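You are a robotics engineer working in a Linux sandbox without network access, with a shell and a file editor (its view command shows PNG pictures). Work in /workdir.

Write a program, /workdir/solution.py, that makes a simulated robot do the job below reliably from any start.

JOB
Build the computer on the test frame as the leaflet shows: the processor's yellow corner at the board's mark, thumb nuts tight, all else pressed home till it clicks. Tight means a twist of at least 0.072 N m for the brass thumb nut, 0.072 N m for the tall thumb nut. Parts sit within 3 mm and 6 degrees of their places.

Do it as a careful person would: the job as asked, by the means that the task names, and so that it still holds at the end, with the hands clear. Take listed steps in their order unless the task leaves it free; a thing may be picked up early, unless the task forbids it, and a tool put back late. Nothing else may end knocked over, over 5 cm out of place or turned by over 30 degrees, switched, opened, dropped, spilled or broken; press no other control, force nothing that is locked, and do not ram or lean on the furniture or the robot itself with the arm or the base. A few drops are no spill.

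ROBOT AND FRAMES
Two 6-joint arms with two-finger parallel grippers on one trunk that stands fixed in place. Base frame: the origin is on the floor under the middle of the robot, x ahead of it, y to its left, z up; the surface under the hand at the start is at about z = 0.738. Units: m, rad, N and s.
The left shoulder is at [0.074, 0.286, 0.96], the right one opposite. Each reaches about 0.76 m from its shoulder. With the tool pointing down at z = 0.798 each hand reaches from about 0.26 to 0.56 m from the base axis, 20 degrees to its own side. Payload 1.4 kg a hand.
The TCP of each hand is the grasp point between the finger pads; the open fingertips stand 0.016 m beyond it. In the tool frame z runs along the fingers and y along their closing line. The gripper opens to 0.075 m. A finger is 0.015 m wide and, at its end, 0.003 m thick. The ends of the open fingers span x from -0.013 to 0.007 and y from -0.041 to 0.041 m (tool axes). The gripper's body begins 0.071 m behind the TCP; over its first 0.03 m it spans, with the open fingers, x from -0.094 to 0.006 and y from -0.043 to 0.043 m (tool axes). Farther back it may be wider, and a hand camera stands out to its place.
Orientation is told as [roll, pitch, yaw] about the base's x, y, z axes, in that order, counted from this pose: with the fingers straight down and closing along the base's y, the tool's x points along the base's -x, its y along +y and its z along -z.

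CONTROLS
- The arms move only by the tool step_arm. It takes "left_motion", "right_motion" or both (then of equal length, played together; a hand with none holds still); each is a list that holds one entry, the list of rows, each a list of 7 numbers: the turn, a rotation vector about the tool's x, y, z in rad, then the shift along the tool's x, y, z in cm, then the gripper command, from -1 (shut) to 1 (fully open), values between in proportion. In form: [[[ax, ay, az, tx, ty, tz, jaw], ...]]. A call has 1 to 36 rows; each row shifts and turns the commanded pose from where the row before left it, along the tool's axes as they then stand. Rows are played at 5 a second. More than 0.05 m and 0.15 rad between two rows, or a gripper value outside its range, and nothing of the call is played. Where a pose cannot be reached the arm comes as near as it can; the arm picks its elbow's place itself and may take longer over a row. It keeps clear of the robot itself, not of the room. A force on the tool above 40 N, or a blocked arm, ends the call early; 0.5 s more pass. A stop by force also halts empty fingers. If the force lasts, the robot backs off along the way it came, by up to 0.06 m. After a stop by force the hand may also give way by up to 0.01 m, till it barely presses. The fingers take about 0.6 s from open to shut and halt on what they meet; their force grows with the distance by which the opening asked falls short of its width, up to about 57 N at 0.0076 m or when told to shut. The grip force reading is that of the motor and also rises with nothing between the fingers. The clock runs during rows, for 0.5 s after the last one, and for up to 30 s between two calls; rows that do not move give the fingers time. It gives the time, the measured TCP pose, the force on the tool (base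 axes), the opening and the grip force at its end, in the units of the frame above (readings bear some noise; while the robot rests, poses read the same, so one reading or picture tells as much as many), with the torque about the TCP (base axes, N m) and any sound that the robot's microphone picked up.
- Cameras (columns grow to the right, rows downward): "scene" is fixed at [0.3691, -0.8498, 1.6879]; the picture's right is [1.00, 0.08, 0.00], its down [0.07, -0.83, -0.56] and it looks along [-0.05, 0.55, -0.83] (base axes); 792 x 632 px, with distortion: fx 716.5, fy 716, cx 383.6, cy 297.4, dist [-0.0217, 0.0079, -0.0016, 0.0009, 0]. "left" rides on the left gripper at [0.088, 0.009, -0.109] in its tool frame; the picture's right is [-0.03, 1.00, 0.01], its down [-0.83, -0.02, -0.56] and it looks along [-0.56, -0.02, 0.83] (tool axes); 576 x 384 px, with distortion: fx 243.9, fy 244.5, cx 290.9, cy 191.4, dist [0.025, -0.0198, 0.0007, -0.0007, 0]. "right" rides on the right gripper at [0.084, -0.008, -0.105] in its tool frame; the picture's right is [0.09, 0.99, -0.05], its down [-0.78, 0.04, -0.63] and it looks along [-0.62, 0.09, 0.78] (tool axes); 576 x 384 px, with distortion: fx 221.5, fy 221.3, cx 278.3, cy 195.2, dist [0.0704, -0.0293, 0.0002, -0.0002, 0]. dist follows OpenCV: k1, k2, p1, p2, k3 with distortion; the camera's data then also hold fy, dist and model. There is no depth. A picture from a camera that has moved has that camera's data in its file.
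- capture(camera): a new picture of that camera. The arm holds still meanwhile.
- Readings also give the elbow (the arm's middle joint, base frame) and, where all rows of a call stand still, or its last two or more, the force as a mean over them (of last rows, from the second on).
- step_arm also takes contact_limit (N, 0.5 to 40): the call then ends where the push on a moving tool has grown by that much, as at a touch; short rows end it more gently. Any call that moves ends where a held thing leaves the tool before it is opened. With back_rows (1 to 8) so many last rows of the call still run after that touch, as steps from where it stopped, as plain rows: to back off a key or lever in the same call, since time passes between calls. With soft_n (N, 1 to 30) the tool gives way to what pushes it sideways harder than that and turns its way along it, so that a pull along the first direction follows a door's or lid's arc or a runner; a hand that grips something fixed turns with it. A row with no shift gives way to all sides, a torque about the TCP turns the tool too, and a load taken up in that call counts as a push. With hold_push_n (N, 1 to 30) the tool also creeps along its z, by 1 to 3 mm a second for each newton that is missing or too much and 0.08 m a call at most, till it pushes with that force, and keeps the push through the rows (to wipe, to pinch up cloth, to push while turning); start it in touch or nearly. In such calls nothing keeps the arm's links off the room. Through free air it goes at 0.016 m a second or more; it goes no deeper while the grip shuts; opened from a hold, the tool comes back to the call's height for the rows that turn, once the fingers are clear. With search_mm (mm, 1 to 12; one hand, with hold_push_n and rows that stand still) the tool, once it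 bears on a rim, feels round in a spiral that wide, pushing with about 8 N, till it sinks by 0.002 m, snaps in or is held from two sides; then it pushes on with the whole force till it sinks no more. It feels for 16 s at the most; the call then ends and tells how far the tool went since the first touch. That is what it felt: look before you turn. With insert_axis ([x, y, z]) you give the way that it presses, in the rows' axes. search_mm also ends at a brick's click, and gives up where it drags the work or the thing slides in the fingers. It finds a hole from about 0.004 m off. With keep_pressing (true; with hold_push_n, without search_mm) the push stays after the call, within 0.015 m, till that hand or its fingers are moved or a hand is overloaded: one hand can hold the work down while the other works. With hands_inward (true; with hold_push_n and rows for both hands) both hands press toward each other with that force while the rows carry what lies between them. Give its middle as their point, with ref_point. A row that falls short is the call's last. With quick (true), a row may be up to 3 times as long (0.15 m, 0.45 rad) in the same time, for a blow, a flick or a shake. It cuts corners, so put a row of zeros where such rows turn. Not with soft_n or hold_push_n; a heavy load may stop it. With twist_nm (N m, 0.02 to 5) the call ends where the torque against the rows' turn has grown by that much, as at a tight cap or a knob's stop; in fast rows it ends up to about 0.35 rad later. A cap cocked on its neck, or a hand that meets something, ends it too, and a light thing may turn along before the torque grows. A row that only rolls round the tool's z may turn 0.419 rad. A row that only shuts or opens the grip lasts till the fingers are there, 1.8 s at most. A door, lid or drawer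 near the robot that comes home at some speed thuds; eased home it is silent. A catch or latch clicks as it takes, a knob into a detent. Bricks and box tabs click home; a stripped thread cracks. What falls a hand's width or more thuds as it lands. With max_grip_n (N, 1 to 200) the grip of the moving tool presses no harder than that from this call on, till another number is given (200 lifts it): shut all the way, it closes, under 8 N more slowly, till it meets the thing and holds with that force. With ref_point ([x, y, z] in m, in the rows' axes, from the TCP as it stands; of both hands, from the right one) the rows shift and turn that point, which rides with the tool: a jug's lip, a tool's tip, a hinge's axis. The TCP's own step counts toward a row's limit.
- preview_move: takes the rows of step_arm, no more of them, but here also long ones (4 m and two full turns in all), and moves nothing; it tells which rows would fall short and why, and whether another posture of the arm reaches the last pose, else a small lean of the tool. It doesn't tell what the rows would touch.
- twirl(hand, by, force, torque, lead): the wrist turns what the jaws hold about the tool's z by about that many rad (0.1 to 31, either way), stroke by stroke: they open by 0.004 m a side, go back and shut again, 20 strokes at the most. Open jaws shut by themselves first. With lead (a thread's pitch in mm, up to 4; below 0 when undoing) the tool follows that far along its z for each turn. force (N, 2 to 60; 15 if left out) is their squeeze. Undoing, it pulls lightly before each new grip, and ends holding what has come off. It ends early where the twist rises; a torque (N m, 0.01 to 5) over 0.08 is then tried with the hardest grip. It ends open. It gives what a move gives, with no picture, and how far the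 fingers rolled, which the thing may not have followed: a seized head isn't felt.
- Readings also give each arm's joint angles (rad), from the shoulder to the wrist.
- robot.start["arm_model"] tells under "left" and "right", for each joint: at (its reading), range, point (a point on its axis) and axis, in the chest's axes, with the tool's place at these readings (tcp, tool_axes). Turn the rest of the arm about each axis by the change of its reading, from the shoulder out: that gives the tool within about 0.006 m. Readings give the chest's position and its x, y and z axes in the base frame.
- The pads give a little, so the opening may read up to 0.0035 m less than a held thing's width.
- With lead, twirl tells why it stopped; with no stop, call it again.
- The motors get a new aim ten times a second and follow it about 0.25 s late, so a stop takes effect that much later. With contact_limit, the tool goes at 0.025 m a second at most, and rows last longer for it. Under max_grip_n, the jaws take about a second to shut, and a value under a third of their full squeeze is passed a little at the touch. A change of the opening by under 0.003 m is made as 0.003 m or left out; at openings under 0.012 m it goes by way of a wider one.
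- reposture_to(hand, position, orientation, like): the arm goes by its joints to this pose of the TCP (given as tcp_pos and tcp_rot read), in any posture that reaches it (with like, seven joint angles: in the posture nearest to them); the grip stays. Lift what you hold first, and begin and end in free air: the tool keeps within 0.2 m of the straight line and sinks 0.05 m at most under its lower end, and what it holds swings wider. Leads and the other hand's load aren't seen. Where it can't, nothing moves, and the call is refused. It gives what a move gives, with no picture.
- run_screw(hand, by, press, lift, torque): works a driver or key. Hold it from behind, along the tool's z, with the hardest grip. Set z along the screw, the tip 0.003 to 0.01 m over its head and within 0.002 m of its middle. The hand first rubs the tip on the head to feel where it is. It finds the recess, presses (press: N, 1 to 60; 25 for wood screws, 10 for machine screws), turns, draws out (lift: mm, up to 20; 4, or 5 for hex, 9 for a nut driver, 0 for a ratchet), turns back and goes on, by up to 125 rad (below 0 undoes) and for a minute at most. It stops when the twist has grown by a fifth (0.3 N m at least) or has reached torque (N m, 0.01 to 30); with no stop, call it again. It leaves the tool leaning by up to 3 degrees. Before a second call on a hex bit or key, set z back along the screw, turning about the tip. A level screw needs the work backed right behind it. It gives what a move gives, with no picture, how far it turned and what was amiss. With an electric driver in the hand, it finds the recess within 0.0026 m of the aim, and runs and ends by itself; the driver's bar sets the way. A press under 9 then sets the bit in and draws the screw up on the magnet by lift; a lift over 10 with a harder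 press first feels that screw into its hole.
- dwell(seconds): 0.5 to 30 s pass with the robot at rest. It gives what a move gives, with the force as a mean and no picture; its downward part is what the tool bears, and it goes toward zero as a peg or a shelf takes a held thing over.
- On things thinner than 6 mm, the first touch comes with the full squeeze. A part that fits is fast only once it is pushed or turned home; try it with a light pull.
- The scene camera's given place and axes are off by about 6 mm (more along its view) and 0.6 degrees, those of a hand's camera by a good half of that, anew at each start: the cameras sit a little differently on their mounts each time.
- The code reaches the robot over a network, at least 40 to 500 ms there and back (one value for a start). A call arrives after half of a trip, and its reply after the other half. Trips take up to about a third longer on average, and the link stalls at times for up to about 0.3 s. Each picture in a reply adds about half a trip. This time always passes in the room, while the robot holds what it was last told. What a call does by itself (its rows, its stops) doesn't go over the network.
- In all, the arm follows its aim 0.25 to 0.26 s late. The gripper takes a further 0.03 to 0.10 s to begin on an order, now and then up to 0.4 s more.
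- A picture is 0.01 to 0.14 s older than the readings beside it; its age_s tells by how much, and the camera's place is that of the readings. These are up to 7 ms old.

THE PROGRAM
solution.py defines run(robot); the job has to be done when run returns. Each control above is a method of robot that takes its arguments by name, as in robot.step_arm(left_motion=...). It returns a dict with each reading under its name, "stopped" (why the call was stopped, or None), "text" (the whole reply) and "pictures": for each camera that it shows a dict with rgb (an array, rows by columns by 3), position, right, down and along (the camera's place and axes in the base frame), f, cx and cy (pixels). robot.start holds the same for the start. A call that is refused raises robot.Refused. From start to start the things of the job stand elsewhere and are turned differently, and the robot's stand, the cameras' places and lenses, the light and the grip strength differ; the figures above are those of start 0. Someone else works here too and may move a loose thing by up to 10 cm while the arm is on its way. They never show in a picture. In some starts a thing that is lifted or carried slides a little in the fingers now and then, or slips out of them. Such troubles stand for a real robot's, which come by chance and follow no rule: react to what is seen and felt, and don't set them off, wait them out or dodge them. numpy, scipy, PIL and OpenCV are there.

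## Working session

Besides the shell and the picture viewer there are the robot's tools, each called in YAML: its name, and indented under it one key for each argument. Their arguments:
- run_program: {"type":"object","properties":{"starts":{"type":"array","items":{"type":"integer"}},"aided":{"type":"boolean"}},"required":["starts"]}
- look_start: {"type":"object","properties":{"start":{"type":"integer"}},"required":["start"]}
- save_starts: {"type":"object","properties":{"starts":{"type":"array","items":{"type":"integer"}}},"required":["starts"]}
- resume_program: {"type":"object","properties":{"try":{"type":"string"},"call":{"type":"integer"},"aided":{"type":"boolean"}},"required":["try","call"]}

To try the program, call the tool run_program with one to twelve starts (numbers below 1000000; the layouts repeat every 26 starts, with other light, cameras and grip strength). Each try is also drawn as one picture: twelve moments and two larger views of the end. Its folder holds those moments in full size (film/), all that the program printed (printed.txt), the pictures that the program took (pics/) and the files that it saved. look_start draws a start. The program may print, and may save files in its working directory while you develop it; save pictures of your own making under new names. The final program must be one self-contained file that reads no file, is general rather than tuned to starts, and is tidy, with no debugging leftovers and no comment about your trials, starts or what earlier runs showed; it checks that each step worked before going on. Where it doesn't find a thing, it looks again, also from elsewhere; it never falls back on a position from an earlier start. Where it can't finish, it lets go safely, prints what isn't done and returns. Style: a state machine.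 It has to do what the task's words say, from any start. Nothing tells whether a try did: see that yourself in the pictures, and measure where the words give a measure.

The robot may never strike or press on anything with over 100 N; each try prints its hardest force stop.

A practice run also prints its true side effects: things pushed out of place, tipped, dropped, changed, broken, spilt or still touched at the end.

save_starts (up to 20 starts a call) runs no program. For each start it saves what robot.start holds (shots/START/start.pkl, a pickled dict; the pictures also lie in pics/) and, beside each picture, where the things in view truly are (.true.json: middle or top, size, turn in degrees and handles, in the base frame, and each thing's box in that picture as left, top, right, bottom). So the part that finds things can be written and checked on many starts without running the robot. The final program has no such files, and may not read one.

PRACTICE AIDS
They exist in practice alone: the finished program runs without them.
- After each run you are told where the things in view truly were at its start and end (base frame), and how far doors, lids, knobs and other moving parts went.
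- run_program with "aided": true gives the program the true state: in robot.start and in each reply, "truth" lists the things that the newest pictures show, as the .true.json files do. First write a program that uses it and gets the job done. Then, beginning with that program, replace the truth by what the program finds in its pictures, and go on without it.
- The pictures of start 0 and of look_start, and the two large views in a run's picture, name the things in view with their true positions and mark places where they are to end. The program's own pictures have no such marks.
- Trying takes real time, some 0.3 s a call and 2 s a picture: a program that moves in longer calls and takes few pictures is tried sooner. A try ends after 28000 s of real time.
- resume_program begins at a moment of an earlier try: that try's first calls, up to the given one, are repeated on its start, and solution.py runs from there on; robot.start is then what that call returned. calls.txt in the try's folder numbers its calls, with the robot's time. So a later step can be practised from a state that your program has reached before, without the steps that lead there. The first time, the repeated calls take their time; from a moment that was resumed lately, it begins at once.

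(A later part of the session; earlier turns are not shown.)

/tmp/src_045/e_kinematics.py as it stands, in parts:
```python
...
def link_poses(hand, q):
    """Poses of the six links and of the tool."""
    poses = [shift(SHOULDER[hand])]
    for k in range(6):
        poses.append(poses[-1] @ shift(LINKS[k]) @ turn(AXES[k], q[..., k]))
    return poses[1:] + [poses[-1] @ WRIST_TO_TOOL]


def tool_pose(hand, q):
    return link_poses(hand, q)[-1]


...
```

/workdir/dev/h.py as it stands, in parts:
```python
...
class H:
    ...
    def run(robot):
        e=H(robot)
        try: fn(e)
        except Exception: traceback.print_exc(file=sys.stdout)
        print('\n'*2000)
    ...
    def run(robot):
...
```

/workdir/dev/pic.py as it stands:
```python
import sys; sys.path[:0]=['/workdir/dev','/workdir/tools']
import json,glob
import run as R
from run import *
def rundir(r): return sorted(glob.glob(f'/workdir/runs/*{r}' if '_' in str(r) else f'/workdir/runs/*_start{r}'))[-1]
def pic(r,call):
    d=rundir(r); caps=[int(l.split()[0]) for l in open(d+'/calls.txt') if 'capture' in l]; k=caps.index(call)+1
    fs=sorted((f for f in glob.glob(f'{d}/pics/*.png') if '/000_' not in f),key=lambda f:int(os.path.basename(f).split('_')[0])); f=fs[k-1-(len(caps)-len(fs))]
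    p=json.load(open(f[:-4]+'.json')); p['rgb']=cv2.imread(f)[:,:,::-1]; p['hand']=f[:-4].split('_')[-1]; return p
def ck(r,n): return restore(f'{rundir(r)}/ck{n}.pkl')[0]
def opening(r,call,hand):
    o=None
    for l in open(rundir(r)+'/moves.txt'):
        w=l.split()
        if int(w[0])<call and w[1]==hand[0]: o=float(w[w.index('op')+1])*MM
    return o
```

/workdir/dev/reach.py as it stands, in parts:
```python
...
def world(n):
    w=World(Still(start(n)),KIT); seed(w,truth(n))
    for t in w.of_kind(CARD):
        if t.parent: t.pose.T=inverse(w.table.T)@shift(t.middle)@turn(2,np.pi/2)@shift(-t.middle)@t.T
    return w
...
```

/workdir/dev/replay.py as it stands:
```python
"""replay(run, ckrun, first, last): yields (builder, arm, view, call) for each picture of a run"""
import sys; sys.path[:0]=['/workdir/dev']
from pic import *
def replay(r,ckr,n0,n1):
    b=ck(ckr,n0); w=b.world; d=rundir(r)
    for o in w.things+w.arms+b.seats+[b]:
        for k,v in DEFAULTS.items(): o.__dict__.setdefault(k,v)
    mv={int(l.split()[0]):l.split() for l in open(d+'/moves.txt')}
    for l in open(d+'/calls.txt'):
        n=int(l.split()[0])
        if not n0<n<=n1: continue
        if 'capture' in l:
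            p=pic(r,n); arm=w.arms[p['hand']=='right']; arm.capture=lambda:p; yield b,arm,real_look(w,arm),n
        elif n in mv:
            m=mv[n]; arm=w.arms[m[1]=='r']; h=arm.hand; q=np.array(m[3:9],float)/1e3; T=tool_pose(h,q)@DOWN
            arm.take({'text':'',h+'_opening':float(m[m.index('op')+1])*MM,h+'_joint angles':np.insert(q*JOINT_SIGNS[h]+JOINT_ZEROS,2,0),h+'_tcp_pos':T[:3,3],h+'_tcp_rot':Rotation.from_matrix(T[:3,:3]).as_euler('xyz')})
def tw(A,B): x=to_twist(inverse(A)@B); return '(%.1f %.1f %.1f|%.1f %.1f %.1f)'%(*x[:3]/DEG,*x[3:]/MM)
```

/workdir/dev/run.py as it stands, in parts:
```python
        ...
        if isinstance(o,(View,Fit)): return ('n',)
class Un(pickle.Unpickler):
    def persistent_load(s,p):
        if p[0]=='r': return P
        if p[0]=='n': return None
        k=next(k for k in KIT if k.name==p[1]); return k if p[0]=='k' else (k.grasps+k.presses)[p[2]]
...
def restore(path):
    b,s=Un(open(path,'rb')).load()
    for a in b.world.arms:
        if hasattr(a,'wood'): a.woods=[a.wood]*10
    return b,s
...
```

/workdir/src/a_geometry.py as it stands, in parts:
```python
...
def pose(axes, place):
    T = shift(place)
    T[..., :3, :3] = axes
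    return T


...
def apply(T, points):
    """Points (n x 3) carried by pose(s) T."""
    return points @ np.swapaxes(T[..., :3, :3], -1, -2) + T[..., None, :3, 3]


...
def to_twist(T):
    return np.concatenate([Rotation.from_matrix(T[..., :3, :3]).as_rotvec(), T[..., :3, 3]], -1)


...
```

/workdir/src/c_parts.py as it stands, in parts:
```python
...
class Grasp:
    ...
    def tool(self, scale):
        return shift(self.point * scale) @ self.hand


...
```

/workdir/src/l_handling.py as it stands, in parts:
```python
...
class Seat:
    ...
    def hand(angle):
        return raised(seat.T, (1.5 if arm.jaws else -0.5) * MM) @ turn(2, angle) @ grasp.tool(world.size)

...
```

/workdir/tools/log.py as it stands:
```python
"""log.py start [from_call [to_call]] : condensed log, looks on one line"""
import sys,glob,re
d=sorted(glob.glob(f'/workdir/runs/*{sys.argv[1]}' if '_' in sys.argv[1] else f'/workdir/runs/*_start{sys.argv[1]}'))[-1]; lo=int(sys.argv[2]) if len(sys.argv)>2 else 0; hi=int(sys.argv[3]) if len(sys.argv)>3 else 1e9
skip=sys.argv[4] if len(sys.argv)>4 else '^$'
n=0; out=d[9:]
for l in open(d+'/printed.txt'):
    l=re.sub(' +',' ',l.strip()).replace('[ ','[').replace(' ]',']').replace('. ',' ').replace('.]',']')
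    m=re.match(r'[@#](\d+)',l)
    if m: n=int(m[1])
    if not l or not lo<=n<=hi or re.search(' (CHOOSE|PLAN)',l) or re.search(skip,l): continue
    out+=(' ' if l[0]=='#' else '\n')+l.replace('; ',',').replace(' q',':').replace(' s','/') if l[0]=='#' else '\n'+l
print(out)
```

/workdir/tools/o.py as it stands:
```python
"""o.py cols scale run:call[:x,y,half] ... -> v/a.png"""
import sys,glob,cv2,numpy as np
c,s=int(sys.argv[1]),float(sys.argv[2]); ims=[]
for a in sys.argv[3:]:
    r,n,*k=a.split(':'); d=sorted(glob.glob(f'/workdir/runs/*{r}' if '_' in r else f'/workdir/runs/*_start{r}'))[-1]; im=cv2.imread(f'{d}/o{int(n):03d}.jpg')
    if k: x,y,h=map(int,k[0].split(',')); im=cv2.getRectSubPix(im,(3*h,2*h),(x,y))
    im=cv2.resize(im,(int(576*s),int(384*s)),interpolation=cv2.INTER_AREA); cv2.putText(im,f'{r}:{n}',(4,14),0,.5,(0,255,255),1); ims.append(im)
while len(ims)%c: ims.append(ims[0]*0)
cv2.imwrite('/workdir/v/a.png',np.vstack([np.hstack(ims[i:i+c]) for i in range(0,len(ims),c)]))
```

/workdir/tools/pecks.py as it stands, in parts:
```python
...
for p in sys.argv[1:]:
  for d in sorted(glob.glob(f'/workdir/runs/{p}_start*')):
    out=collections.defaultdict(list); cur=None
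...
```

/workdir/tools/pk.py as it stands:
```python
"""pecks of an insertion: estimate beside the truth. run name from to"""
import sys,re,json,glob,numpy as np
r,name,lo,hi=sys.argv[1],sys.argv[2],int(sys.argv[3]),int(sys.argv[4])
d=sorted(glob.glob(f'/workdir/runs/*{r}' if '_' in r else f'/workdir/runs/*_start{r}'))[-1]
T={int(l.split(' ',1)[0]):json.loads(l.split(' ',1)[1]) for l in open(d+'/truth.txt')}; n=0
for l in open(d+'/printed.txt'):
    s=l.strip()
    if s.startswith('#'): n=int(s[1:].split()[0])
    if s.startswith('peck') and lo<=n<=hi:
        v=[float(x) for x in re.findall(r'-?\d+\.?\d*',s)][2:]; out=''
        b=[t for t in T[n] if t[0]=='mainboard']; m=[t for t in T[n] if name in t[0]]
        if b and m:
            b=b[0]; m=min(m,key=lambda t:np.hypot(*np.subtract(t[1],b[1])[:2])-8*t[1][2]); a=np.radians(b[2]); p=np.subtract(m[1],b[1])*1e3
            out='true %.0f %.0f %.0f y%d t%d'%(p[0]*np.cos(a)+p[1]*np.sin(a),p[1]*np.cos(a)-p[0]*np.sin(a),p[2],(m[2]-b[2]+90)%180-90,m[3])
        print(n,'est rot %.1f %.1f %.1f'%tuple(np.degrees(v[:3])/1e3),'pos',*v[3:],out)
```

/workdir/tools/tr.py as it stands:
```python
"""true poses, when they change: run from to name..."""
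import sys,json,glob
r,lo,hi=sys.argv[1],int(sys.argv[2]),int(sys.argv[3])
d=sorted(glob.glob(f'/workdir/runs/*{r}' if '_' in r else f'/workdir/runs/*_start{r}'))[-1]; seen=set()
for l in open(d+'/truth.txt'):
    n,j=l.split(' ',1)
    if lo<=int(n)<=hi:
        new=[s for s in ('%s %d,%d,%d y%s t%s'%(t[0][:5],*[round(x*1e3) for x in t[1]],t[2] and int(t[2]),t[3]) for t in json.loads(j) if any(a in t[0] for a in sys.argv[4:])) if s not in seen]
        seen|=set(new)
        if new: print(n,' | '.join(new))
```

View /workdir/v/a.png

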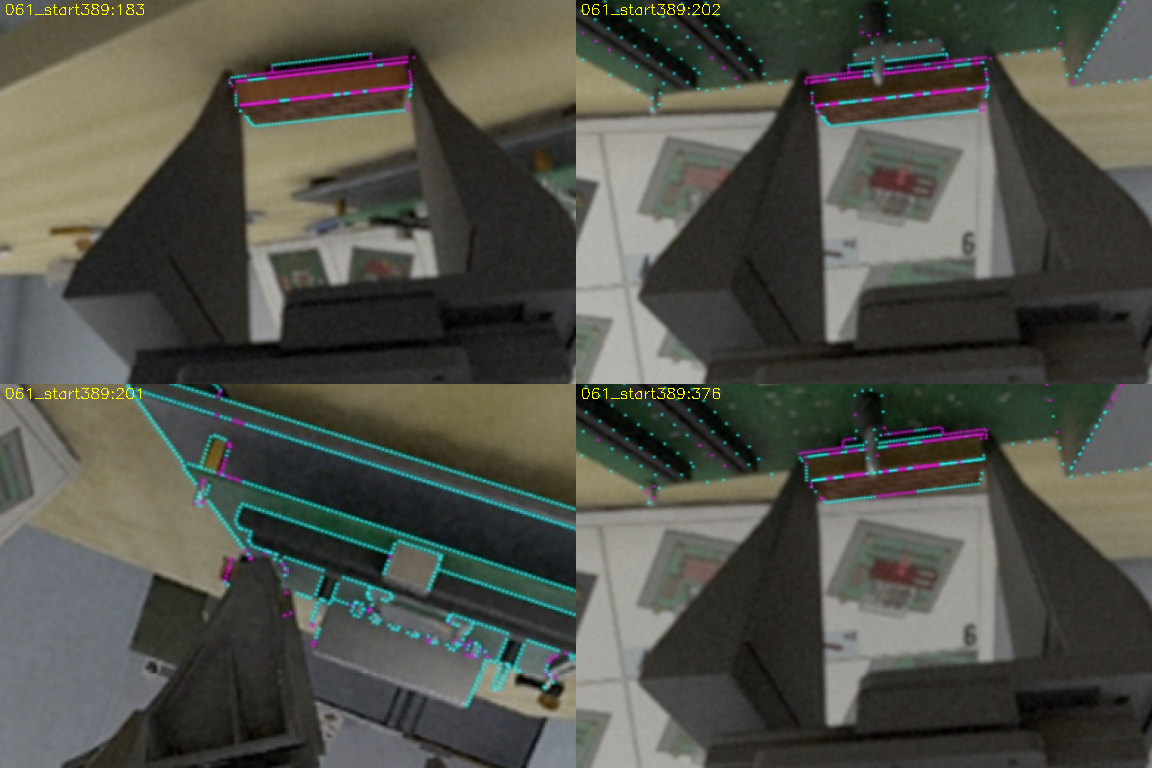

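```bash
cd /workdir && cat > /tmp/a.py <<'E'
import sys; sys.path[:0]=['/workdir/dev']
from pic import *
for name in ('heat','mainboard','cooling','memory','network','storage'):
  res=[]
  for d in sorted(glob.glob('/workdir/runs/059_start*')+glob.glob('/workdir/runs/06*_start*')):
    L=[l.split() for l in open(d+'/printed.txt') if l.startswith('@')]
    M={int(l.split()[0]):l.split() for l in open(d+'/moves.txt')}
    for a in L:
        if a[3]=='INSERT' and a[4]==name:
            n=int(a[0][1:])
            b=restore(f'{d}/ck{n}.pkl')[0]; arm=b.thing.parent
            if not isinstance(arm,Arm): continue
            h=arm.hand[0]
            prior=[int(M[k][13]) for k in M if M[k][1]==h and k<n-12 and float(M[k][26])>50][-40:]
            rows=[M[k] for k in range(n+1,n+7) if k in M and M[k][1]==h][:2]
            out=[]
            for r in rows:
                q=np.array(r[3:9],float)/1e3; T=tool_pose(arm.hand,q); P=link_poses(arm.hand,q)[3]
                lev=np.cross(apply(T,arm.load_middle[None])[0]-P[:3,3],UP)@P[:3,1]
                out.append((lev,(int(r[13])-np.median(prior))/100))
            if out: res.append(np.mean(out,0))
  res=np.array(res); k=(res[:,0]@res[:,1])/(res[:,0]@res[:,0])
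  print(name,'W=%.2f'%k,' '.join('%.2f:%.1f'%(l,t/l) for l,t in res if abs(l)>0.1))
E
python3 /tmp/a.py
```

```text
Traceback (most recent call last):
  File "/tmp/a.py", line 14, in <module>
    prior=[int(M[k][13]) for k in M if M[k][1]==h and k<n-12 and float(M[k][26])>50][-40:]
                                                                 ~~~~~^^^^^^^^^^
ValueError: could not convert string to float: 'op'
```

```bash
cd /workdir && sed -i 's/M\[k\]\[26\]/M[k][27]/; s/M\[k\]\[13\]/M[k][14]/; s/int(r\[13\])/int(r[14])/' /tmp/a.py && python3 /tmp/a.py
```

```text
Traceback (most recent call last):
  File "/tmp/a.py", line 11, in <module>
    b=restore(f'{d}/ck{n}.pkl')[0]; arm=b.thing.parent
      ~~~~~~~^^^^^^^^^^^^^^^^^^
  File "/workdir/dev/run.py", line 50, in restore
    b,s=Un(open(path,'rb')).load()
        ~~~~~~~~~~~~~~~~~~~~~~~~^^
AttributeError: Can't get attribute 'Refused' on <module '__main__' from '/tmp/a.py'>
```

```bash
cd /workdir && python3 - <<'E'
s=open('dev/run.py').read()
if 'find_class' not in s:
    s=s.replace("class Un(pickle.Unpickler):\n","class Un(pickle.Unpickler):\n    def find_class(s,m,n): return Setback if n=='Refused' else super().find_class(m,n)\n")
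open('dev/run.py','w').write(s)
E
python3 /tmp/a.py
```

```text
heat W=0.72 -0.12:0.5 -0.11:2.7 -0.17:1.7 -0.17:2.5 -0.16:2.8 -0.15:-0.5 -0.17:-7.2 -0.14:1.7
mainboard W=3.21 -0.12:2.7 -0.11:4.0 -0.12:3.1 -0.14:2.8 -0.15:3.4
cooling W=0.74 -0.12:0.9 -0.10:1.1 -0.13:0.7 -0.10:1.5 -0.12:0.8 -0.14:0.4 -0.10:1.9 -0.14:-0.5 -0.13:0.5
memory W=0.73 -0.15:1.4 -0.13:0.8 -0.14:1.3 -0.13:0.9 -0.14:1.1 -0.12:0.6 -0.12:1.1 -0.13:1.6 -0.15:0.0 -0.12:-0.0 -0.11:0.3 -0.12:1.3 -0.19:0.2 -0.17:0.4 -0.16:1.3 -0.14:1.2 -0.11:-0.1
network W=1.17 -0.14:0.7 -0.13:1.3 -0.17:1.0
storage W=1.02 -0.13:-0.2 -0.13:-0.2 -0.13:1.7 -0.11:0.2 -0.10:2.5
```

```bash
cd /workdir && python3 tools/log.py 367 400 450 "^press" | cut -c1-260; python3 tools/pk.py 061_start367 memory 427 1000 | cut -c1-100 | awk 'NR<7||(NR>26&&NR<35)||NR>54'; python3 tools/log.py 367 560 960 "^press\|^peck" | grep -v "^peck\|^press" | cut -c1-200
```

```text
runs/061_start367 #402 r/lott:82/7,memor:77/9 #406 r memor:79/3
loose 82.1 -0.1 0.0
loose 79.0 -0.9 13.8 #411 r memor:78/2
held [-0.2 0.4 0.6] c470
@411 t623 real996 HAND_OVER memory module #413 r memor:79/2 #415 l memor:74/2 #417 l memor:77/1 #419 l memor:77/10 #421 l memor:75/1 #426 l memor:73/4 #427 r memor:72/2
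@427 t642 real1015 INSERT memory module
witness 2.4 #431 r mainb:71/2,test:81/5,memor:63/2 #432 l mainb:52/2,test:77/2,memor:73/46 #435 l mainb:60/2,test:72/7,memor:73/2 #437 l mainb:57/7,test:67/5,memor:73/3 #440 l mainb:59/4,test:68/13,memor:68/4
peck 0.0 0.0 [1 20 0.5 -4.2 -0.2 11] #442 l mainb:58/2,test:67/7,memor:72/3 #445 l mainb:57/1,test:69/9,memor:70/4
peck -0.0 0.0 [4 21.4 2.6 -3.1 -0.1 10.9] #447 l mainb:57/3,test:67/16,memor:68/6
witness 3.7
440 est rot 0.1 1.1 0.0 pos -4.2 -0.2 11.0 true -4 -60 9 y2 t1
445 est rot 0.2 1.2 0.1 pos -3.1 -0.1 10.9 true -3 -59 9 y2 t1
453 est rot 0.1 1.1 -0.3 pos -3.2 0.6 10.2 true -2 -59 9 y2 t1
461 est rot -0.0 0.3 -0.1 pos 2.0 -0.9 7.5 true 3 -60 8 y2 t0
468 est rot 0.2 0.4 -0.1 pos -0.0 0.2 7.7 true 1 -59 8 y2 t1
475 est rot -0.2 0.3 -0.0 pos 1.2 -1.4 7.5 true 2 -61 8 y2 t0
639 est rot 0.0 0.2 -0.1 pos -1.9 -0.1 8.1 true -1 -60 8 y2 t0
647 est rot 0.3 0.3 1.4 pos 1.1 -2.2 7.8 true 2 -62 8 y4 t0
673 est rot 0.2 0.6 -0.0 pos -2.0 0.4 7.8 true -1 -59 8 y2 t0
678 est rot 0.1 0.3 -0.0 pos -0.0 -0.2 7.8 true 1 -60 8 y2 t0
685 est rot 0.1 0.4 -0.1 pos -0.7 0.2 7.8 true 0 -59 8 y2 t0
692 est rot 0.1 0.3 0.0 pos -0.2 -0.4 7.7 true 1 -60 8 y2 t0
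699 est rot 0.3 0.5 -0.2 pos -0.6 1.1 7.8 true -0 -58 8 y2 t1
706 est rot 0.0 0.4 -0.2 pos 0.4 -0.0 7.7 true 2 -60 8 y2 t0
862 est rot -0.3 0.3 -0.2 pos -2.3 -0.6 7.7 true -2 -59 8 y2 t0
870 est rot 0.1 0.3 1.5 pos 1.4 -2.6 7.6 true 2 -62 8 y4 t0
932 est rot -0.1 0.2 -0.0 pos -0.2 0.3 2.2 true -0 -34 3 y0 t0
980 est rot 0.4 0.6 -0.0 pos -2.2 0.3 10.6 true -0 -34 3 y0 t0
985 est rot 0.4 0.2 0.1 pos -0.2 -0.4 8.7 true -0 -35 3 y0 t0
991 est rot 0.4 0.3 0.0 pos -0.3 -0.4 8.3 true -0 -35 3 y0 t0
runs/061_start367 #560 r mainb:68/1,test:75/9,memor:53/1 #561 l mainb:58/9,test:68/7,memor:72/5
insert: the memory module does not go into its seat
@650 t860 real1407 RECOVER memory module #657 r mainb:63/4
witness 4.3 #659 r memor:43/8 #660 l memor:71/1
@660 t876 real1423 INSERT memory module
witness 2.4 #664 r mainb:70/2,test:81/2,memor:61/4 #665 l mainb:55/3,test:77/1,memor:75/3 #668 l mainb:59/3,test:74/13,memor:71/1 #670 l mainb:58/4,test:67/4,memor:69/4 #673 l mainb:58/2,test:70/5,mem
witness 3.7 #684 r mainb:67/2,test:72/4,memor:65/1 #685 l mainb:59/4,test:68/10,memor:69/2
insert: the memory module does not go into its seat
@873 t1088 real1774 RECOVER memory module #880 r mainb:64/32
witness 4.3 #882 r memor:40/7 #883 l memor:70/3
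@883 t1105 real1791 HAND_OVER memory module #886 l memor:72/1 #888 r memor:63/24 #890 r memor:61/28 #892 r memor:61/29 #894 r memor:57/27 #900 r memor:74/10 #901 l memor:74/5
@901 t1135 real1818 HAND_OVER memory module #905 r memor:74/5 #907 l memor:80/4 #909 l memor:82/9 #911 l memor:82/12 #913 l memor:80/10 #918 l memor:78/4 #919 r memor:73/5
@919 t1159 real1841 INSERT memory module
witness 2.5 #923 r mainb:76/0,test:78/1,memor:66/4 #924 l mainb:68/5,test:80/8,memor:74/5 #927 l mainb:59/3,test:76/38,memor:70/5 #929 l mainb:57/6,test:74/6,memor:72/4 #932 l mainb:55/2,test:77/5,mem
!! 937 ['heard: snap']
@942 t1195 real1878 CHECK memory module
@942 t1195 real1880 TAKE boot stick 6.7 R130[0,0,14]=L30[0,0,33]= #945 r mainb:64/4,boot:67/2 #948 r boot:65/1 #950 r boot:68/2 #954 r boot:68/3 #956 r boot:66/3
held [0 0.9 0] cinf
@956 t1217 real1894 HAND_OVER boot stick #958 r boot:61/6 #960 l boot:81/2
```

```bash
cd /workdir && python3 tools/o.py 2 1 061_start367:468:570,330,260 061_start367:932:570,330,260 061_start367:467:570,240,200 061_start367:431:570,240,200; cat tools/vs.py | head -5 | cut -c1-200; python3 tools/vs.py 061_start367 427 468 mainboard memory | cut -c1-200
```

```text
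"""free fits of things against the truth: run ck0 n1 name..."""
import sys; sys.path[:0]=['/workdir/dev']
from replay import *
r=sys.argv[1]; TR={int(l.split(' ',1)[0]):json.loads(l.split(' ',1)[1]) for l in open(rundir(r)+'/truth.txt')}
for b,arm,v,n in replay(r,r,int(sys.argv[2]),int(sys.argv[3])):
431 r mainb q0.70 fit [497.  43. 780.] tilt 0.7 belief [497.  44. 778.] true [502.  43. 777.]
431 r memor q0.75 fit [521. 102. 850.] tilt 4.8 belief [519.  97. 850.] true [523.  96. 849.]
431 r memor q0.77 fit [510.  75. 783.] tilt 0.4 belief [510.  76. 781.] true [515.  75. 780.]
432 l mainb q0.53 fit [497.  44. 777.] tilt 0.2 belief [497.  44. 778.] true [502.  43. 777.]
432 l memor q0.64 fit [520.  99. 852.] tilt 1.6 belief [519.  97. 850.] true [523.  96. 849.]
432 l memor q0.72 fit [512.  75. 781.] tilt 0.9 belief [510.  76. 781.] true [515.  75. 780.]
435 l mainb q0.60 fit [497.  45. 778.] tilt 0.0 belief [497.  44. 778.] true [502.  43. 777.]
435 l memor q0.73 fit [521.  97. 801.] tilt 0.7 belief [520. 100. 798.] true [524.  99. 797.]
435 l memor q0.54 fit [512.  79. 785.] tilt 3.4 belief [510.  76. 781.] true [515.  75. 780.]
437 l mainb q0.58 fit [497.  45. 778.] tilt 0.1 belief [497.  44. 778.] true [502.  43. 777.]
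437 l memor q0.73 fit [521.  95. 791.] tilt 1.4 belief [520.  98. 789.] true [525.  96. 788.]
437 l memor q0.52 fit [511.  80. 788.] tilt 5.7 belief [510.  76. 781.] true [515.  75. 780.]
440 l mainb q0.58 fit [496.  45. 777.] tilt 0.2 belief [497.  44. 778.] true [502.  43. 777.]
440 l memor q0.68 fit [522.  96. 787.] tilt 2.1 belief [522.  98. 786.] true [528.  97. 786.]
440 l memor q0.51 fit [511.  80. 785.] tilt 4.3 belief [510.  76. 781.] true [515.  75. 780.]
442 l mainb q0.52 fit [495.  46. 775.] tilt 0.6 belief [497.  44. 778.] true [502.  43. 777.]
442 l memor q0.67 fit [520.  97. 787.] tilt 0.7 belief [521.  99. 784.] true [528.  97. 786.]
442 l memor q0.50 fit [514.  77. 779.] tilt 1.2 belief [510.  76. 781.] true [515.  75. 780.]
445 l mainb q0.57 fit [496.  45. 777.] tilt 0.2 belief [497.  44. 778.] true [502.  43. 777.]
445 l memor q0.70 fit [521.  96. 788.] tilt 1.1 belief [521.  99. 786.] true [527.  97. 786.]
445 l memor q0.49 fit [512.  80. 785.] tilt 4.2 belief [510.  76. 781.] true [515.  75. 780.]
447 l mainb q0.52 fit [495.  45. 775.] tilt 0.5 belief [497.  44. 778.] true [502.  43. 777.]
447 l memor q0.70 fit [520.  96. 783.] tilt 3.7 belief [520.  99. 784.] true [527.  97. 786.]
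447 l memor q0.52 fit [515.  77. 778.] tilt 0.5 belief [510.  76. 781.] true [515.  75. 780.]
452 r mainb q0.67 fit [498.  44. 778.] tilt 0.2 belief [497.  44. 778.] true [502.  43. 777.]
452 r memor q0.64 fit [525. 104. 786.] tilt 3.0 belief [521.  99. 786.] true [526.  97. 786.]
452 r memor q0.62 fit [511.  75. 782.] tilt 1.7 belief [510.  76. 781.] true [515.  75. 780.]
453 l mainb q0.57 fit [497.  46. 777.] tilt 0.2 belief [497.  44. 778.] true [502.  43. 777.]
453 l memor q0.72 fit [523. 101. 786.] tilt 2.5 belief [521.  99. 786.] true [526.  97. 786.]
453 l memor q0.49 fit [511.  80. 785.] tilt 4.1 belief [510.  76. 781.] true [515.  75. 780.]
456 r mainb q0.67 fit [498.  44. 778.] tilt 0.2 belief [497.  44. 778.] true [502.  43. 777.]
456 r memor q0.64 fit [523. 103. 785.] tilt 0.8 belief [519.  99. 783.] true [526.  97. 785.]
456 r memor q0.63 fit [510.  74. 782.] tilt 2.5 belief [510.  76. 781.] true [515.  75. 780.]
457 l mainb q0.52 fit [495.  46. 775.] tilt 0.7 belief [497.  44. 778.] true [502.  43. 777.]
457 l memor q0.74 fit [520.  96. 782.] tilt 2.6 belief [519.  99. 783.] true [526.  97. 785.]
457 l memor q0.53 fit [510.  80. 778.] tilt 1.4 belief [510.  76. 781.] true [515.  75. 780.]
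460 r mainb q0.67 fit [498.  44. 778.] tilt 0.2 belief [497.  44. 778.] true [502.  43. 777.]
460 r memor q0.63 fit [520. 107. 785.] tilt 2.1 belief [516. 102. 785.] true [522. 100. 785.]
460 r memor q0.59 fit [510.  76. 782.] tilt 1.8 belief [510.  76. 781.] true [515.  75. 780.]
461 l mainb q0.53 fit [496.  45. 776.] tilt 0.4 belief [497.  44. 778.] true [502.  43. 777.]
461 l memor q0.68 fit [517.  98. 783.] tilt 2.7 belief [516. 102. 785.] true [522. 100. 785.]
461 l memor q0.49 fit [512.  79. 779.] tilt 1.4 belief [510.  76. 781.] true [515.  75. 780.]
463 r mainb q0.67 fit [498.  44. 778.] tilt 0.2 belief [497.  44. 778.] true [502.  43. 777.]
463 r memor q0.75 fit [519. 105. 786.] tilt 1.7 belief [515. 102. 784.] true [522. 100. 785.]
463 r memor q0.62 fit [511.  77. 780.] tilt 1.6 belief [510.  76. 781.] true [515.  75. 780.]
464 l mainb q0.53 fit [495.  45. 775.] tilt 0.6 belief [497.  44. 778.] true [502.  43. 777.]
464 l memor q0.68 fit [516.  99. 783.] tilt 2.0 belief [515. 102. 784.] true [522. 100. 785.]
464 l memor q0.51 fit [511.  79. 783.] tilt 4.1 belief [510.  76. 781.] true [515.  75. 780.]
467 r mainb q0.67 fit [498.  44. 778.] tilt 0.3 belief [497.  44. 778.] true [502.  43. 777.]
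467 r memor q0.65 fit [520. 101. 787.] tilt 0.8 belief [518. 100. 785.] true [523.  98. 785.]
467 r memor q0.65 fit [511.  76. 782.] tilt 1.3 belief [510.  76. 781.] true [515.  75. 780.]
468 l mainb q0.58 fit [496.  45. 777.] tilt 0.3 belief [497.  44. 778.] true [502.  43. 777.]
468 l memor q0.70 fit [519.  97. 785.] tilt 1.0 belief [518. 100. 785.] true [523.  98. 785.]
468 l memor q0.49 fit [512.  79. 785.] tilt 4.0 belief [510.  76. 781.] true [515.  75. 780.]
```

View /workdir/v/a.png

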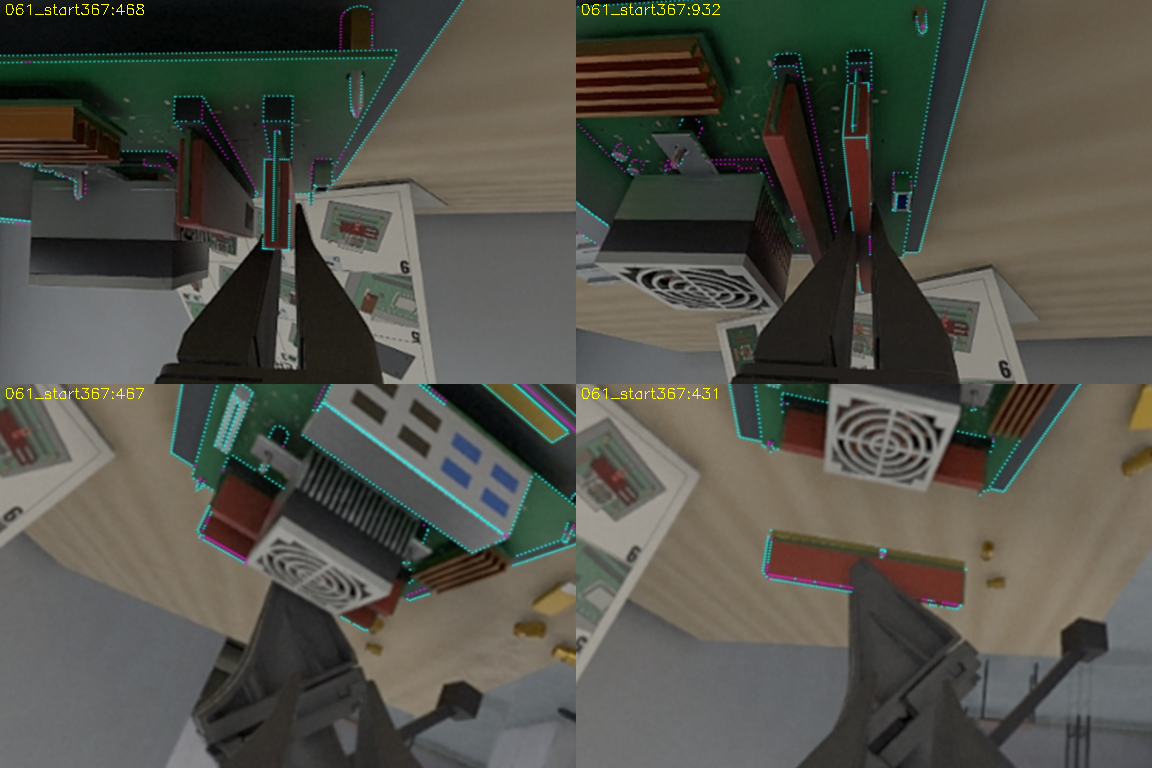

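```bash
cd /workdir && cat > tools/ins.py <<'E'
"""insertions of a kind: grasp, in-hand misfit, pecks. kind run..."""
import sys; sys.path[:0]=['/workdir/dev']
from pic import *
rows=[]
for p in sys.argv[2:]:
  for d in sorted(glob.glob(f'/workdir/runs/{p}_start*')):
    cur=None
    for l in open(d+'/printed.txt'):
        w=l.split()
        if l.startswith('@'):
            if cur: cur.append(w[3]); rows.append(cur)
            cur=None
            if w[3]=='INSERT' and w[4]==sys.argv[1]:
                n=int(w[0][1:])
                try: b=restore(f'{d}/ck{n}.pkl')[0]
                except Exception: continue
                t=b.thing; g=t.grasp
                if not isinstance(t.parent,Arm): continue
                e=to_twist(g.tool(b.world.size)@t.pose.T)
                cur=[round(g.lean/DEG),0,d[14:17]+':'+d[-3:],n,t.parent.hand[0],(g.point*1e3).round().astype(int).tolist(),(e[:3]/DEG).round(1).tolist(),round(g.width*1e3)]
        elif w and w[0]=='peck' and cur: cur[1]+=1
by=collections.defaultdict(list)
for r in rows: by[r[0]].append(r)
for k in sorted(by): print(k,' '.join(f'{r[1]}' +('' if r[-1]=='CHECK' else '!')+(f'({r[2]}@{r[3]} w{r[7]} p{r[5]} r{r[6]})'.replace(', ',',') if r[1]>5 else '') for r in by[k]))
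E
python3 tools/ins.py memory 059 060 061; for k in storage heat network boot; do echo $k; python3 tools/ins.py $k 059 060 061 | tr '\n' '|'; echo; done
```

```text
-40 1 3!
-30 3 1
-10 3
0 1
5 1 1 4! 1 1
10 4
15 1
20 1 1 1
30 1 1 1 1
35 1 1 1 2
40 1 3 1 1 3 1 1 1 3 3
50 3 28!(060:347@1741 w7 p[25,0,23] r[0.4,-0.8,3.8]) 9(060:347@1997 w7 p[25,0,23] r[0.9,-5.3,2.4]) 1 3 28!(061:367@427 w7 p[0,0,23] r[-0.2,-0.6,-0.0]) 28!(061:367@660 w7 p[0,0,23] r[-0.1,0.6,-2.4])
storage
-30 1|-10 1|0 1|10 1 1|20 1 1 1|30 1 1 2 1 2 0! 1 28!(061:389@185 w60 p[0,0,10] r[0.0,1.0,0.2]) 1|40 1 1 1 1 1 1|
heat
0 1 1 1|20 1 4|30 7(059:333@230 w60 p[0,0,22] r[0.2,-0.2,-0.1]) 2 1 1 1|40 1 1 2|45 28!(061:368@239 w60 p[0,-22,23] r[-1.0,-0.1,0.1])|50 1 2 1 4 1 1 0! 2|55 1|
network
-30 0!|-20 2|0 1|10 1 1|20 1 1 1|30 1 1 0! 2 1 2 1 1|50 1 1|
boot
0 1! 1 1 1 3|10 3|20 2 1 3 9(061:384@650 w16 p[0,0,33] r[-0.3,0.0,0.1]) 1|30 2 0! 28!(059:329@524 w8 p[0,0,33] r[-0.9,-6.8,1.7]) 6(060:347@2176 w8 p[0,0,33] r[-0.4,-0.5,-0.7]) 3 3|40 6(059:329@799 w16 p[0,0,33] r[2.5,-0.4,0.0])|60 4|
```

```bash
cd /workdir && python3 tools/log.py 369 310 470 | cut -c1-200; python3 tools/tr.py 061_start369 321 470 memory | cut -c1-100 | head -30
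```

```text
runs/061_start369 #316 r memor:60/0
loose 74.6 0.1 0.0
loose 76.5 -0.1 13.8 #321 r memor:54/1
held [-0.2 -0.1 0.4] c269
@321 t457 real774 INSERT memory module #323 r mainb:60/2,test:79/2,memor:67/1 #325 r mainb:61/2,test:79/11,memor:64/4 #328 r mainb:61/12,test:79/3,memor:57/1
peck 0.0 0.0 [7.2 3.9 1.2 -1.5 2.3 5.5] #332 r mainb:60/9,test:78/2,memor:60/2
peck -0.0 0.0 [-17.3 -12.8 -5.8 4.7 -6.3 -0.3]
witness 3.1 #340 l mainb:61/1,test:66/6,memor:66/5 #341 r mainb:65/1,test:78/5,memor:48/2
peck 0.0 -0.0 [13.1 2.7 -3.4 -2.4 4.4 0.2] #345 l mainb:60/0,test:62/4,memor:65/7 #346 r mainb:59/2,test:79/8,memor:58/2
peck 0.0 0.0 [0.1 2.7 -0.7 -0.6 -0.6 4.3]
press 9.0 [0.1 0.2 0.1] [1.4, -0.8, 11.1]
press 15.0 [0.3 -0.1 0.5] [3.0, -0.1, 16.6]
press 20.0 [0.2 0 0.6] [2.5, -0.4, 20.5]
!! 351 ['heard: snap', 'stopped in row 1 (right hand): the force on the tool passed its limit at 44 N (the readings are from after the stop); the commanded pose is now the measured one']
insert: the right arm was stopped: stopped in row 1 (right hand): the force on the tool passed its limit at 44 N (the readings are from after the stop); the commanded pose is now the measured one
@351 t497 real831 RECOVER memory module #361 r mainb:60/11
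@361 t512 real840 CHECK memory module
@361 t512 real840 TAKE memory module 0.0 R0[0,0,23]= #363 r/lott:78/1,netwo:74/2,mainb -,memor:70/13 #365 r/lott:76/3,memor:60/25 #367 r/lott:78/1,memor:54/27 #374 r memor:61/15
loose 78.5 0.2 0.0
loose 79.4 -0.7 12.0 #379 r memor:64/39
held [-1.1 -1.3 0.7] c340
@379 t535 real859 INSERT memory module #381 r mainb:54/12,test:83/32,memor:65/17 #383 r mainb:51/4,test:81/4,memor:65/4 #386 r mainb:57/1,test:81/2,memor:63/13
peck 0.0 0.0 [-2.1 -3.3 2.6 0.4 -0 2.2]
press 9.0 [-0.1 -0.3 0.1] [2.9, 3.3, 9.8]
press 15.0 [-0.3 -0.6 -0.5] [0.5, 0.0, 16.3]
press 20.0 [-0.3 -0.9 -0.2] [-2.0, -0.4, 18.7]
press 24.0 [-0.2 -1 0] [1.0, -0.2, 22.5]
press 27.0 [-0.4 -0.9 -0.1] [0.6, 0.0, 26.5]
press 30.0 [-2.7 -1.8 -1.7] [-0.1, -0.2, 30.2]
press 33.0 [-4.1 -2.8 -4.6] [-0.9, 0.5, 31.8] #400 r mainb:55/11,test:81/4,memor:62/13
@403 t565 real896 CHECK memory module #404 r mainb:58/4,test:80/2,memor:66/4
sits [44.8 -45.7 1.9 1.5 -0 4.3]
@404 t565 real897 PRESS memory module
presser R 0.0 6.9 0.2 #406 r mainb:61/3,slott -,memor:61/4 #408 r mainb:61/10,memor:62/4 #410 r mainb:61/6,memor:60/1 #413 r memor:60/2
press 9.0 [-0.2 0 -0.1] [0.0, 0.6, 10.6]
press 15.0 [-0 -0.4 0.1] [0.8, 0.6, 16.6]
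press 20.0 [-0.2 -0.7 0.5] [0.2, -0.3, 20.2]
press 24.0 [-0.2 -0.9 0.8] [0.6, 0.3, 23.6]
press 27.0 [-1.3 -1.3 0.1] [0.7, 0.8, 26.8]
press 30.0 [-2.7 -2 -1.5] [-0.9, -0.7, 28.9]
press 33.0 [-3.7 -2.3 -3.7] [1.5, -0.2, 32.2]
@429 t587 real926 CHECK memory module #430 r mainb:55/4,test:83/2,memor:63/0
sits [58.4 -33.5 1.3 1.1 -0.3 3.8]
@430 t587 real927 PRESS memory module
presser R 10.0 6.9 0.3 #432 r mainb:53/2,slott -,memor:65/3 #434 r mainb:49/2,memor:65/2 #437 r mainb:44/8,memor:62/2 #444 r memor:65/0
press 9.0 [0.3 -0.1 -0.2] [1.1, 0.4, 13.0]
press 15.0 [0.7 -0.1 0.1] [2.5, 0.9, 16.1]
press 20.0 [0.4 0.4 -0] [2.3, 1.0, 21.3]
press 24.0 [0.3 0.6 -0.1] [-1.0, -2.0, 24.7]
press 27.0 [-1.4 -0.2 -1.8] [-0.5, 0.2, 26.4]
press 30.0 [-2.5 -0.9 -4.3] [2.5, 0.4, 30.0]
press 33.0 [-2.4 -0.9 -4.3] [2.2, 0.7, 33.2]
@460 t616 real961 CHECK memory module #461 r mainb:59/5,test:79/2,memor:63/1
sits [56.7 -56 5.6 0.9 -0.2 4.2] #463 r mainb:53/8,test:71/21,memor:55/26
sits [68.7 -59.2 -4.2 2.5 -1.9 7.3] #465 r mainb:64/9,test:62/3,memor:66/24
sits [51.2 -59.3 -7 1.2 -0.5 5.9]
check: the memory module does not sit on its seat
@465 t625 real970 RECOVER memory module #469 r mainb:63/1
321 memor 401,-446,795 y64 t1 | memor 425,-459,751 y65 t3
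323 memor 444,-215,796 y-119 t0
325 memor 444,-216,786 y-119 t0
328 memor 448,-215,780 y-118 t1
332 memor 438,-217,774 y-119 t1
340 memor 451,-215,774 y-119 t1
345 memor 446,-215,779 y-119 t0
361 memor 447,-215,774 y-118 t0
374 memor 426,-459,751 y64 t3
377 memor 426,-461,764 y64 t3
379 memor 426,-461,791 y64 t2
381 memor 425,-207,798 y-119 t2
383 memor 424,-206,787 y-119 t1
386 memor 427,-206,779 y-118 t1
400 memor 426,-206,778 y-118 t2
404 memor 426,-205,778 y-118 t4
413 memor 426,-205,778 y-119 t4
444 memor 447,-216,774 y-118 t0
```

```bash
cd /workdir && python3 tools/log.py 369 596 730 | cut -c1-200; python3 tools/tr.py 061_start369 596 730 network | cut -c1-100 | head -30
```

```text
runs/061_start369 #598 l mainb:56/10,test:74/6,netwo:52/1 #603 l mainb:51/10,test:71/23,netwo:49/2
peck 0.0 0.0 [6.9 -14.5 -3.2 0.1 1.3 1.5]
press 9.0 [-0 -2.5 0.9] [3.2, -4.6, 10.6]
press 15.0 [-0.4 -4.1 1.1] [0.0, 0.2, 14.6]
press 20.0 [-2 -5.1 -0.5] [0.8, -0.5, 19.6]
press 21.5 [-2.3 -5.8 -0.3] [-0.6, -0.6, 20.0] #612 l mainb:51/15,test:70/16,netwo:48/2
@615 t824 real1208 CHECK network card #616 l mainb:55/3,test:78/0,netwo:57/14
sits [-96.8 34.1 -15.5 0.4 -0.3 2.6]
@616 t824 real1210 PRESS network card
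presser R 20.0 7.7 0.2 #620 r mainb:55/4,netwo:61/1 #623 r mainb:50/24,netwo:55/17 #625 r mainb:50/7,netwo:47/16 #632 r netwo NO:35/3
press 9.0 [0.3 0 -0.1] [-4.5, -1.4, 11.3]
press 15.0 [1 0.4 0.2] [0.9, 0.0, 16.5]
press 20.0 [1.1 0.4 0.5] [-0.5, 0.3, 19.5]
press 24.0 [-0.7 -0.1 -0.4] [-1.9, -0.7, 23.4]
press 27.0 [-1.6 -0.6 -4] [0.5, 0.5, 26.0]
press 30.0 [-1.9 -0.8 -5.1] [2.4, 2.4, 30.7]
@649 t865 real1251 CHECK network card #650 r mainb:54/20,test:81/29,netwo:52/1
sits [-114 58.5 -5.4 -1.1 -2.8 3.7] #652 r mainb:56/2,test:63/29,netwo:54/16
sits [-103.5 52.1 -14.8 -1.1 -0.8 3.1] #654 r mainb:53/2,test:76/2,netwo:52/5
sits [-100.4 52.9 -14.2 -0.5 -0.3 2.4]
check: the network card does not sit on its seat
@654 t878 real1263 RECOVER network card #658 r mainb:50/4
@658 t883 real1268 FIND network card
@666 t903 real1290 SURVEY network card
scale 0.939 missing ['network card']
@729 t1002 real1364 FIND network card
END @729 t1002 real1364
598 netwo 511,-168,790 y-118 t1
603 netwo 511,-172,782 y-119 t1
616 netwo 513,-174,782 y-120 t6
```

```bash
cd /workdir && cat dev/replay.py; python3 tools/log.py 334 640 760 | cut -c1-160 | grep -v "^press \(9\|15\|20\|24\)"; python3 tools/tr.py 061_start334 630 770 yellow | cut -c1-100 | tr '\n' ';'; grep -c . runs/061_start369/calls.txt; sed -n 659,666p runs/061_start369/calls.txt | tr '\n' ';'
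```

```text
"""replay(run, ckrun, first, last): yields (builder, arm, view, call) for each picture of a run"""
import sys; sys.path[:0]=['/workdir/dev']
from pic import *
def replay(r,ckr,n0,n1):
    b=ck(ckr,n0); w=b.world; d=rundir(r)
    for o in w.things+w.arms+b.seats+[b]:
        for k,v in DEFAULTS.items(): o.__dict__.setdefault(k,v)
    mv={int(l.split()[0]):l.split() for l in open(d+'/moves.txt')}
    for l in open(d+'/calls.txt'):
        n=int(l.split()[0])
        if not n0<n<=n1: continue
        if 'capture' in l:
            p=pic(r,n); arm=w.arms[p['hand']=='right']; arm.capture=lambda:p; yield b,arm,real_look(w,arm),n
        elif n in mv:
            m=mv[n]; arm=w.arms[m[1]=='r']; h=arm.hand; q=np.array(m[3:9],float)/1e3; T=tool_pose(h,q)@DOWN
            arm.take({'text':'',h+'_opening':float(m[m.index('op')+1])*MM,h+'_joint angles':np.insert(q*JOINT_SIGNS[h]+JOINT_ZEROS,2,0),h+'_tcp_pos':T[:3,3],h+'_tcp_rot':Rotation.from_matrix(T[:3,:3]).as_euler('xyz')})
def tw(A,B): x=to_twist(inverse(A)@B); return '(%.1f %.1f %.1f|%.1f %.1f %.1f)'%(*x[:3]/DEG,*x[3:]/MM)
runs/061_start334 #650 r mainb:61/7,test:64/4,boot:64/5
@653 t942 real1363 CHECK boot stick #654 r mainb:61/8,test:68/11,boot:75/1
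sits [18 4.1 -14.6 0.1 -0 7.8] #657 l mainb:62/4,test:81/1,boot:66/8
sits [134.9 11 18.9 0.1 0.5 7.5] #659 l mainb:63/12,test:68/12,boot:69/3
sits [132 9.9 19.9 0.1 0.5 7.3]
@659 t955 real1373 PRESS boot stick
presser L 10.0 16.1 0.4 #661 l mainb:70/5,boot:67/2 #665 l mainb:66/7,boot:63/2 #670 l mainb:61/1,boot:56/1 #674 l boot:54/2
press 27.0 [-0.6 -0.2 -1.7] [2.0, -1.8, 26.1]
press 30.0 [-0.9 -0.4 -2] [-2.1, -0.6, 28.8]
press 33.0 [-2 0.3 -6.5] [-4.2, 0.4, 30.9]
@690 t984 real1412 CHECK boot stick #691 l mainb:68/7,test:81/7,boot:69/2
sits [91.4 -1.2 33.5 0.2 0.2 6.1]
@691 t984 real1413 PRESS boot stick
presser L 10.0 16.1 0.2 #693 l mainb:68/5,boot:70/1 #695 l mainb:66/6,boot:61/1 #700 l mainb:61/2,boot:56/1 #703 l boot:47/2
press 27.0 [0.4 -0.3 -1.4] [-2.8, 0.3, 26.5]
press 30.0 [-0.7 0.1 -2.8] [-1.3, 0.3, 29.0]
press 33.0 [-1.7 0.3 -6.4] [1.0, 0.0, 32.2]
@720 t1011 real1450 CHECK boot stick #721 l mainb:67/7,test:80/14,boot:68/2
sits [69.2 -28.4 36.4 0.2 0.8 5.4]
@721 t1011 real1451 PRESS boot stick
presser L 20.0 16.1 0.3 #723 l mainb:60/3,boot:65/2 #725 l mainb:55/11,boot:59/1 #727 l mainb:57/3,boot:50/6 #733 l boot:42/2
!! 738 ['heard: snap']
@743 t1033 real1478 CHECK boot stick
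@743 t1033 real1481 TAKE network card 5.7 R-90[4,26,22]=L20[0,-4,34]= #746 r netwo:76/4 #749 r netwo:74/2 #751 r netwo:72/3 #757 r netwo:73/2 #759 r netwo:76/1
held [-1.2 0.5 -0.1] c9094
@759 t1051 real1494 HAND_OVER network card
632 yello 484,125,797 y-90 t11;637 yello 483,124,797 y-90 t10;654 yello 482,124,797 y-90 t7;691 yello 482,124,796 y-90 t6;721 yello 482,123,794 y-90 t6;733 yello 482,124,794 y-90 t6;729
659 885.7 s step_arm;660 885.8 s capture;661 890.5 s step_arm;662 890.5 s capture;663 895.9 s step_arm;664 895.9 s capture;665 903.0 s step_arm;666 903.0 s capture;
```

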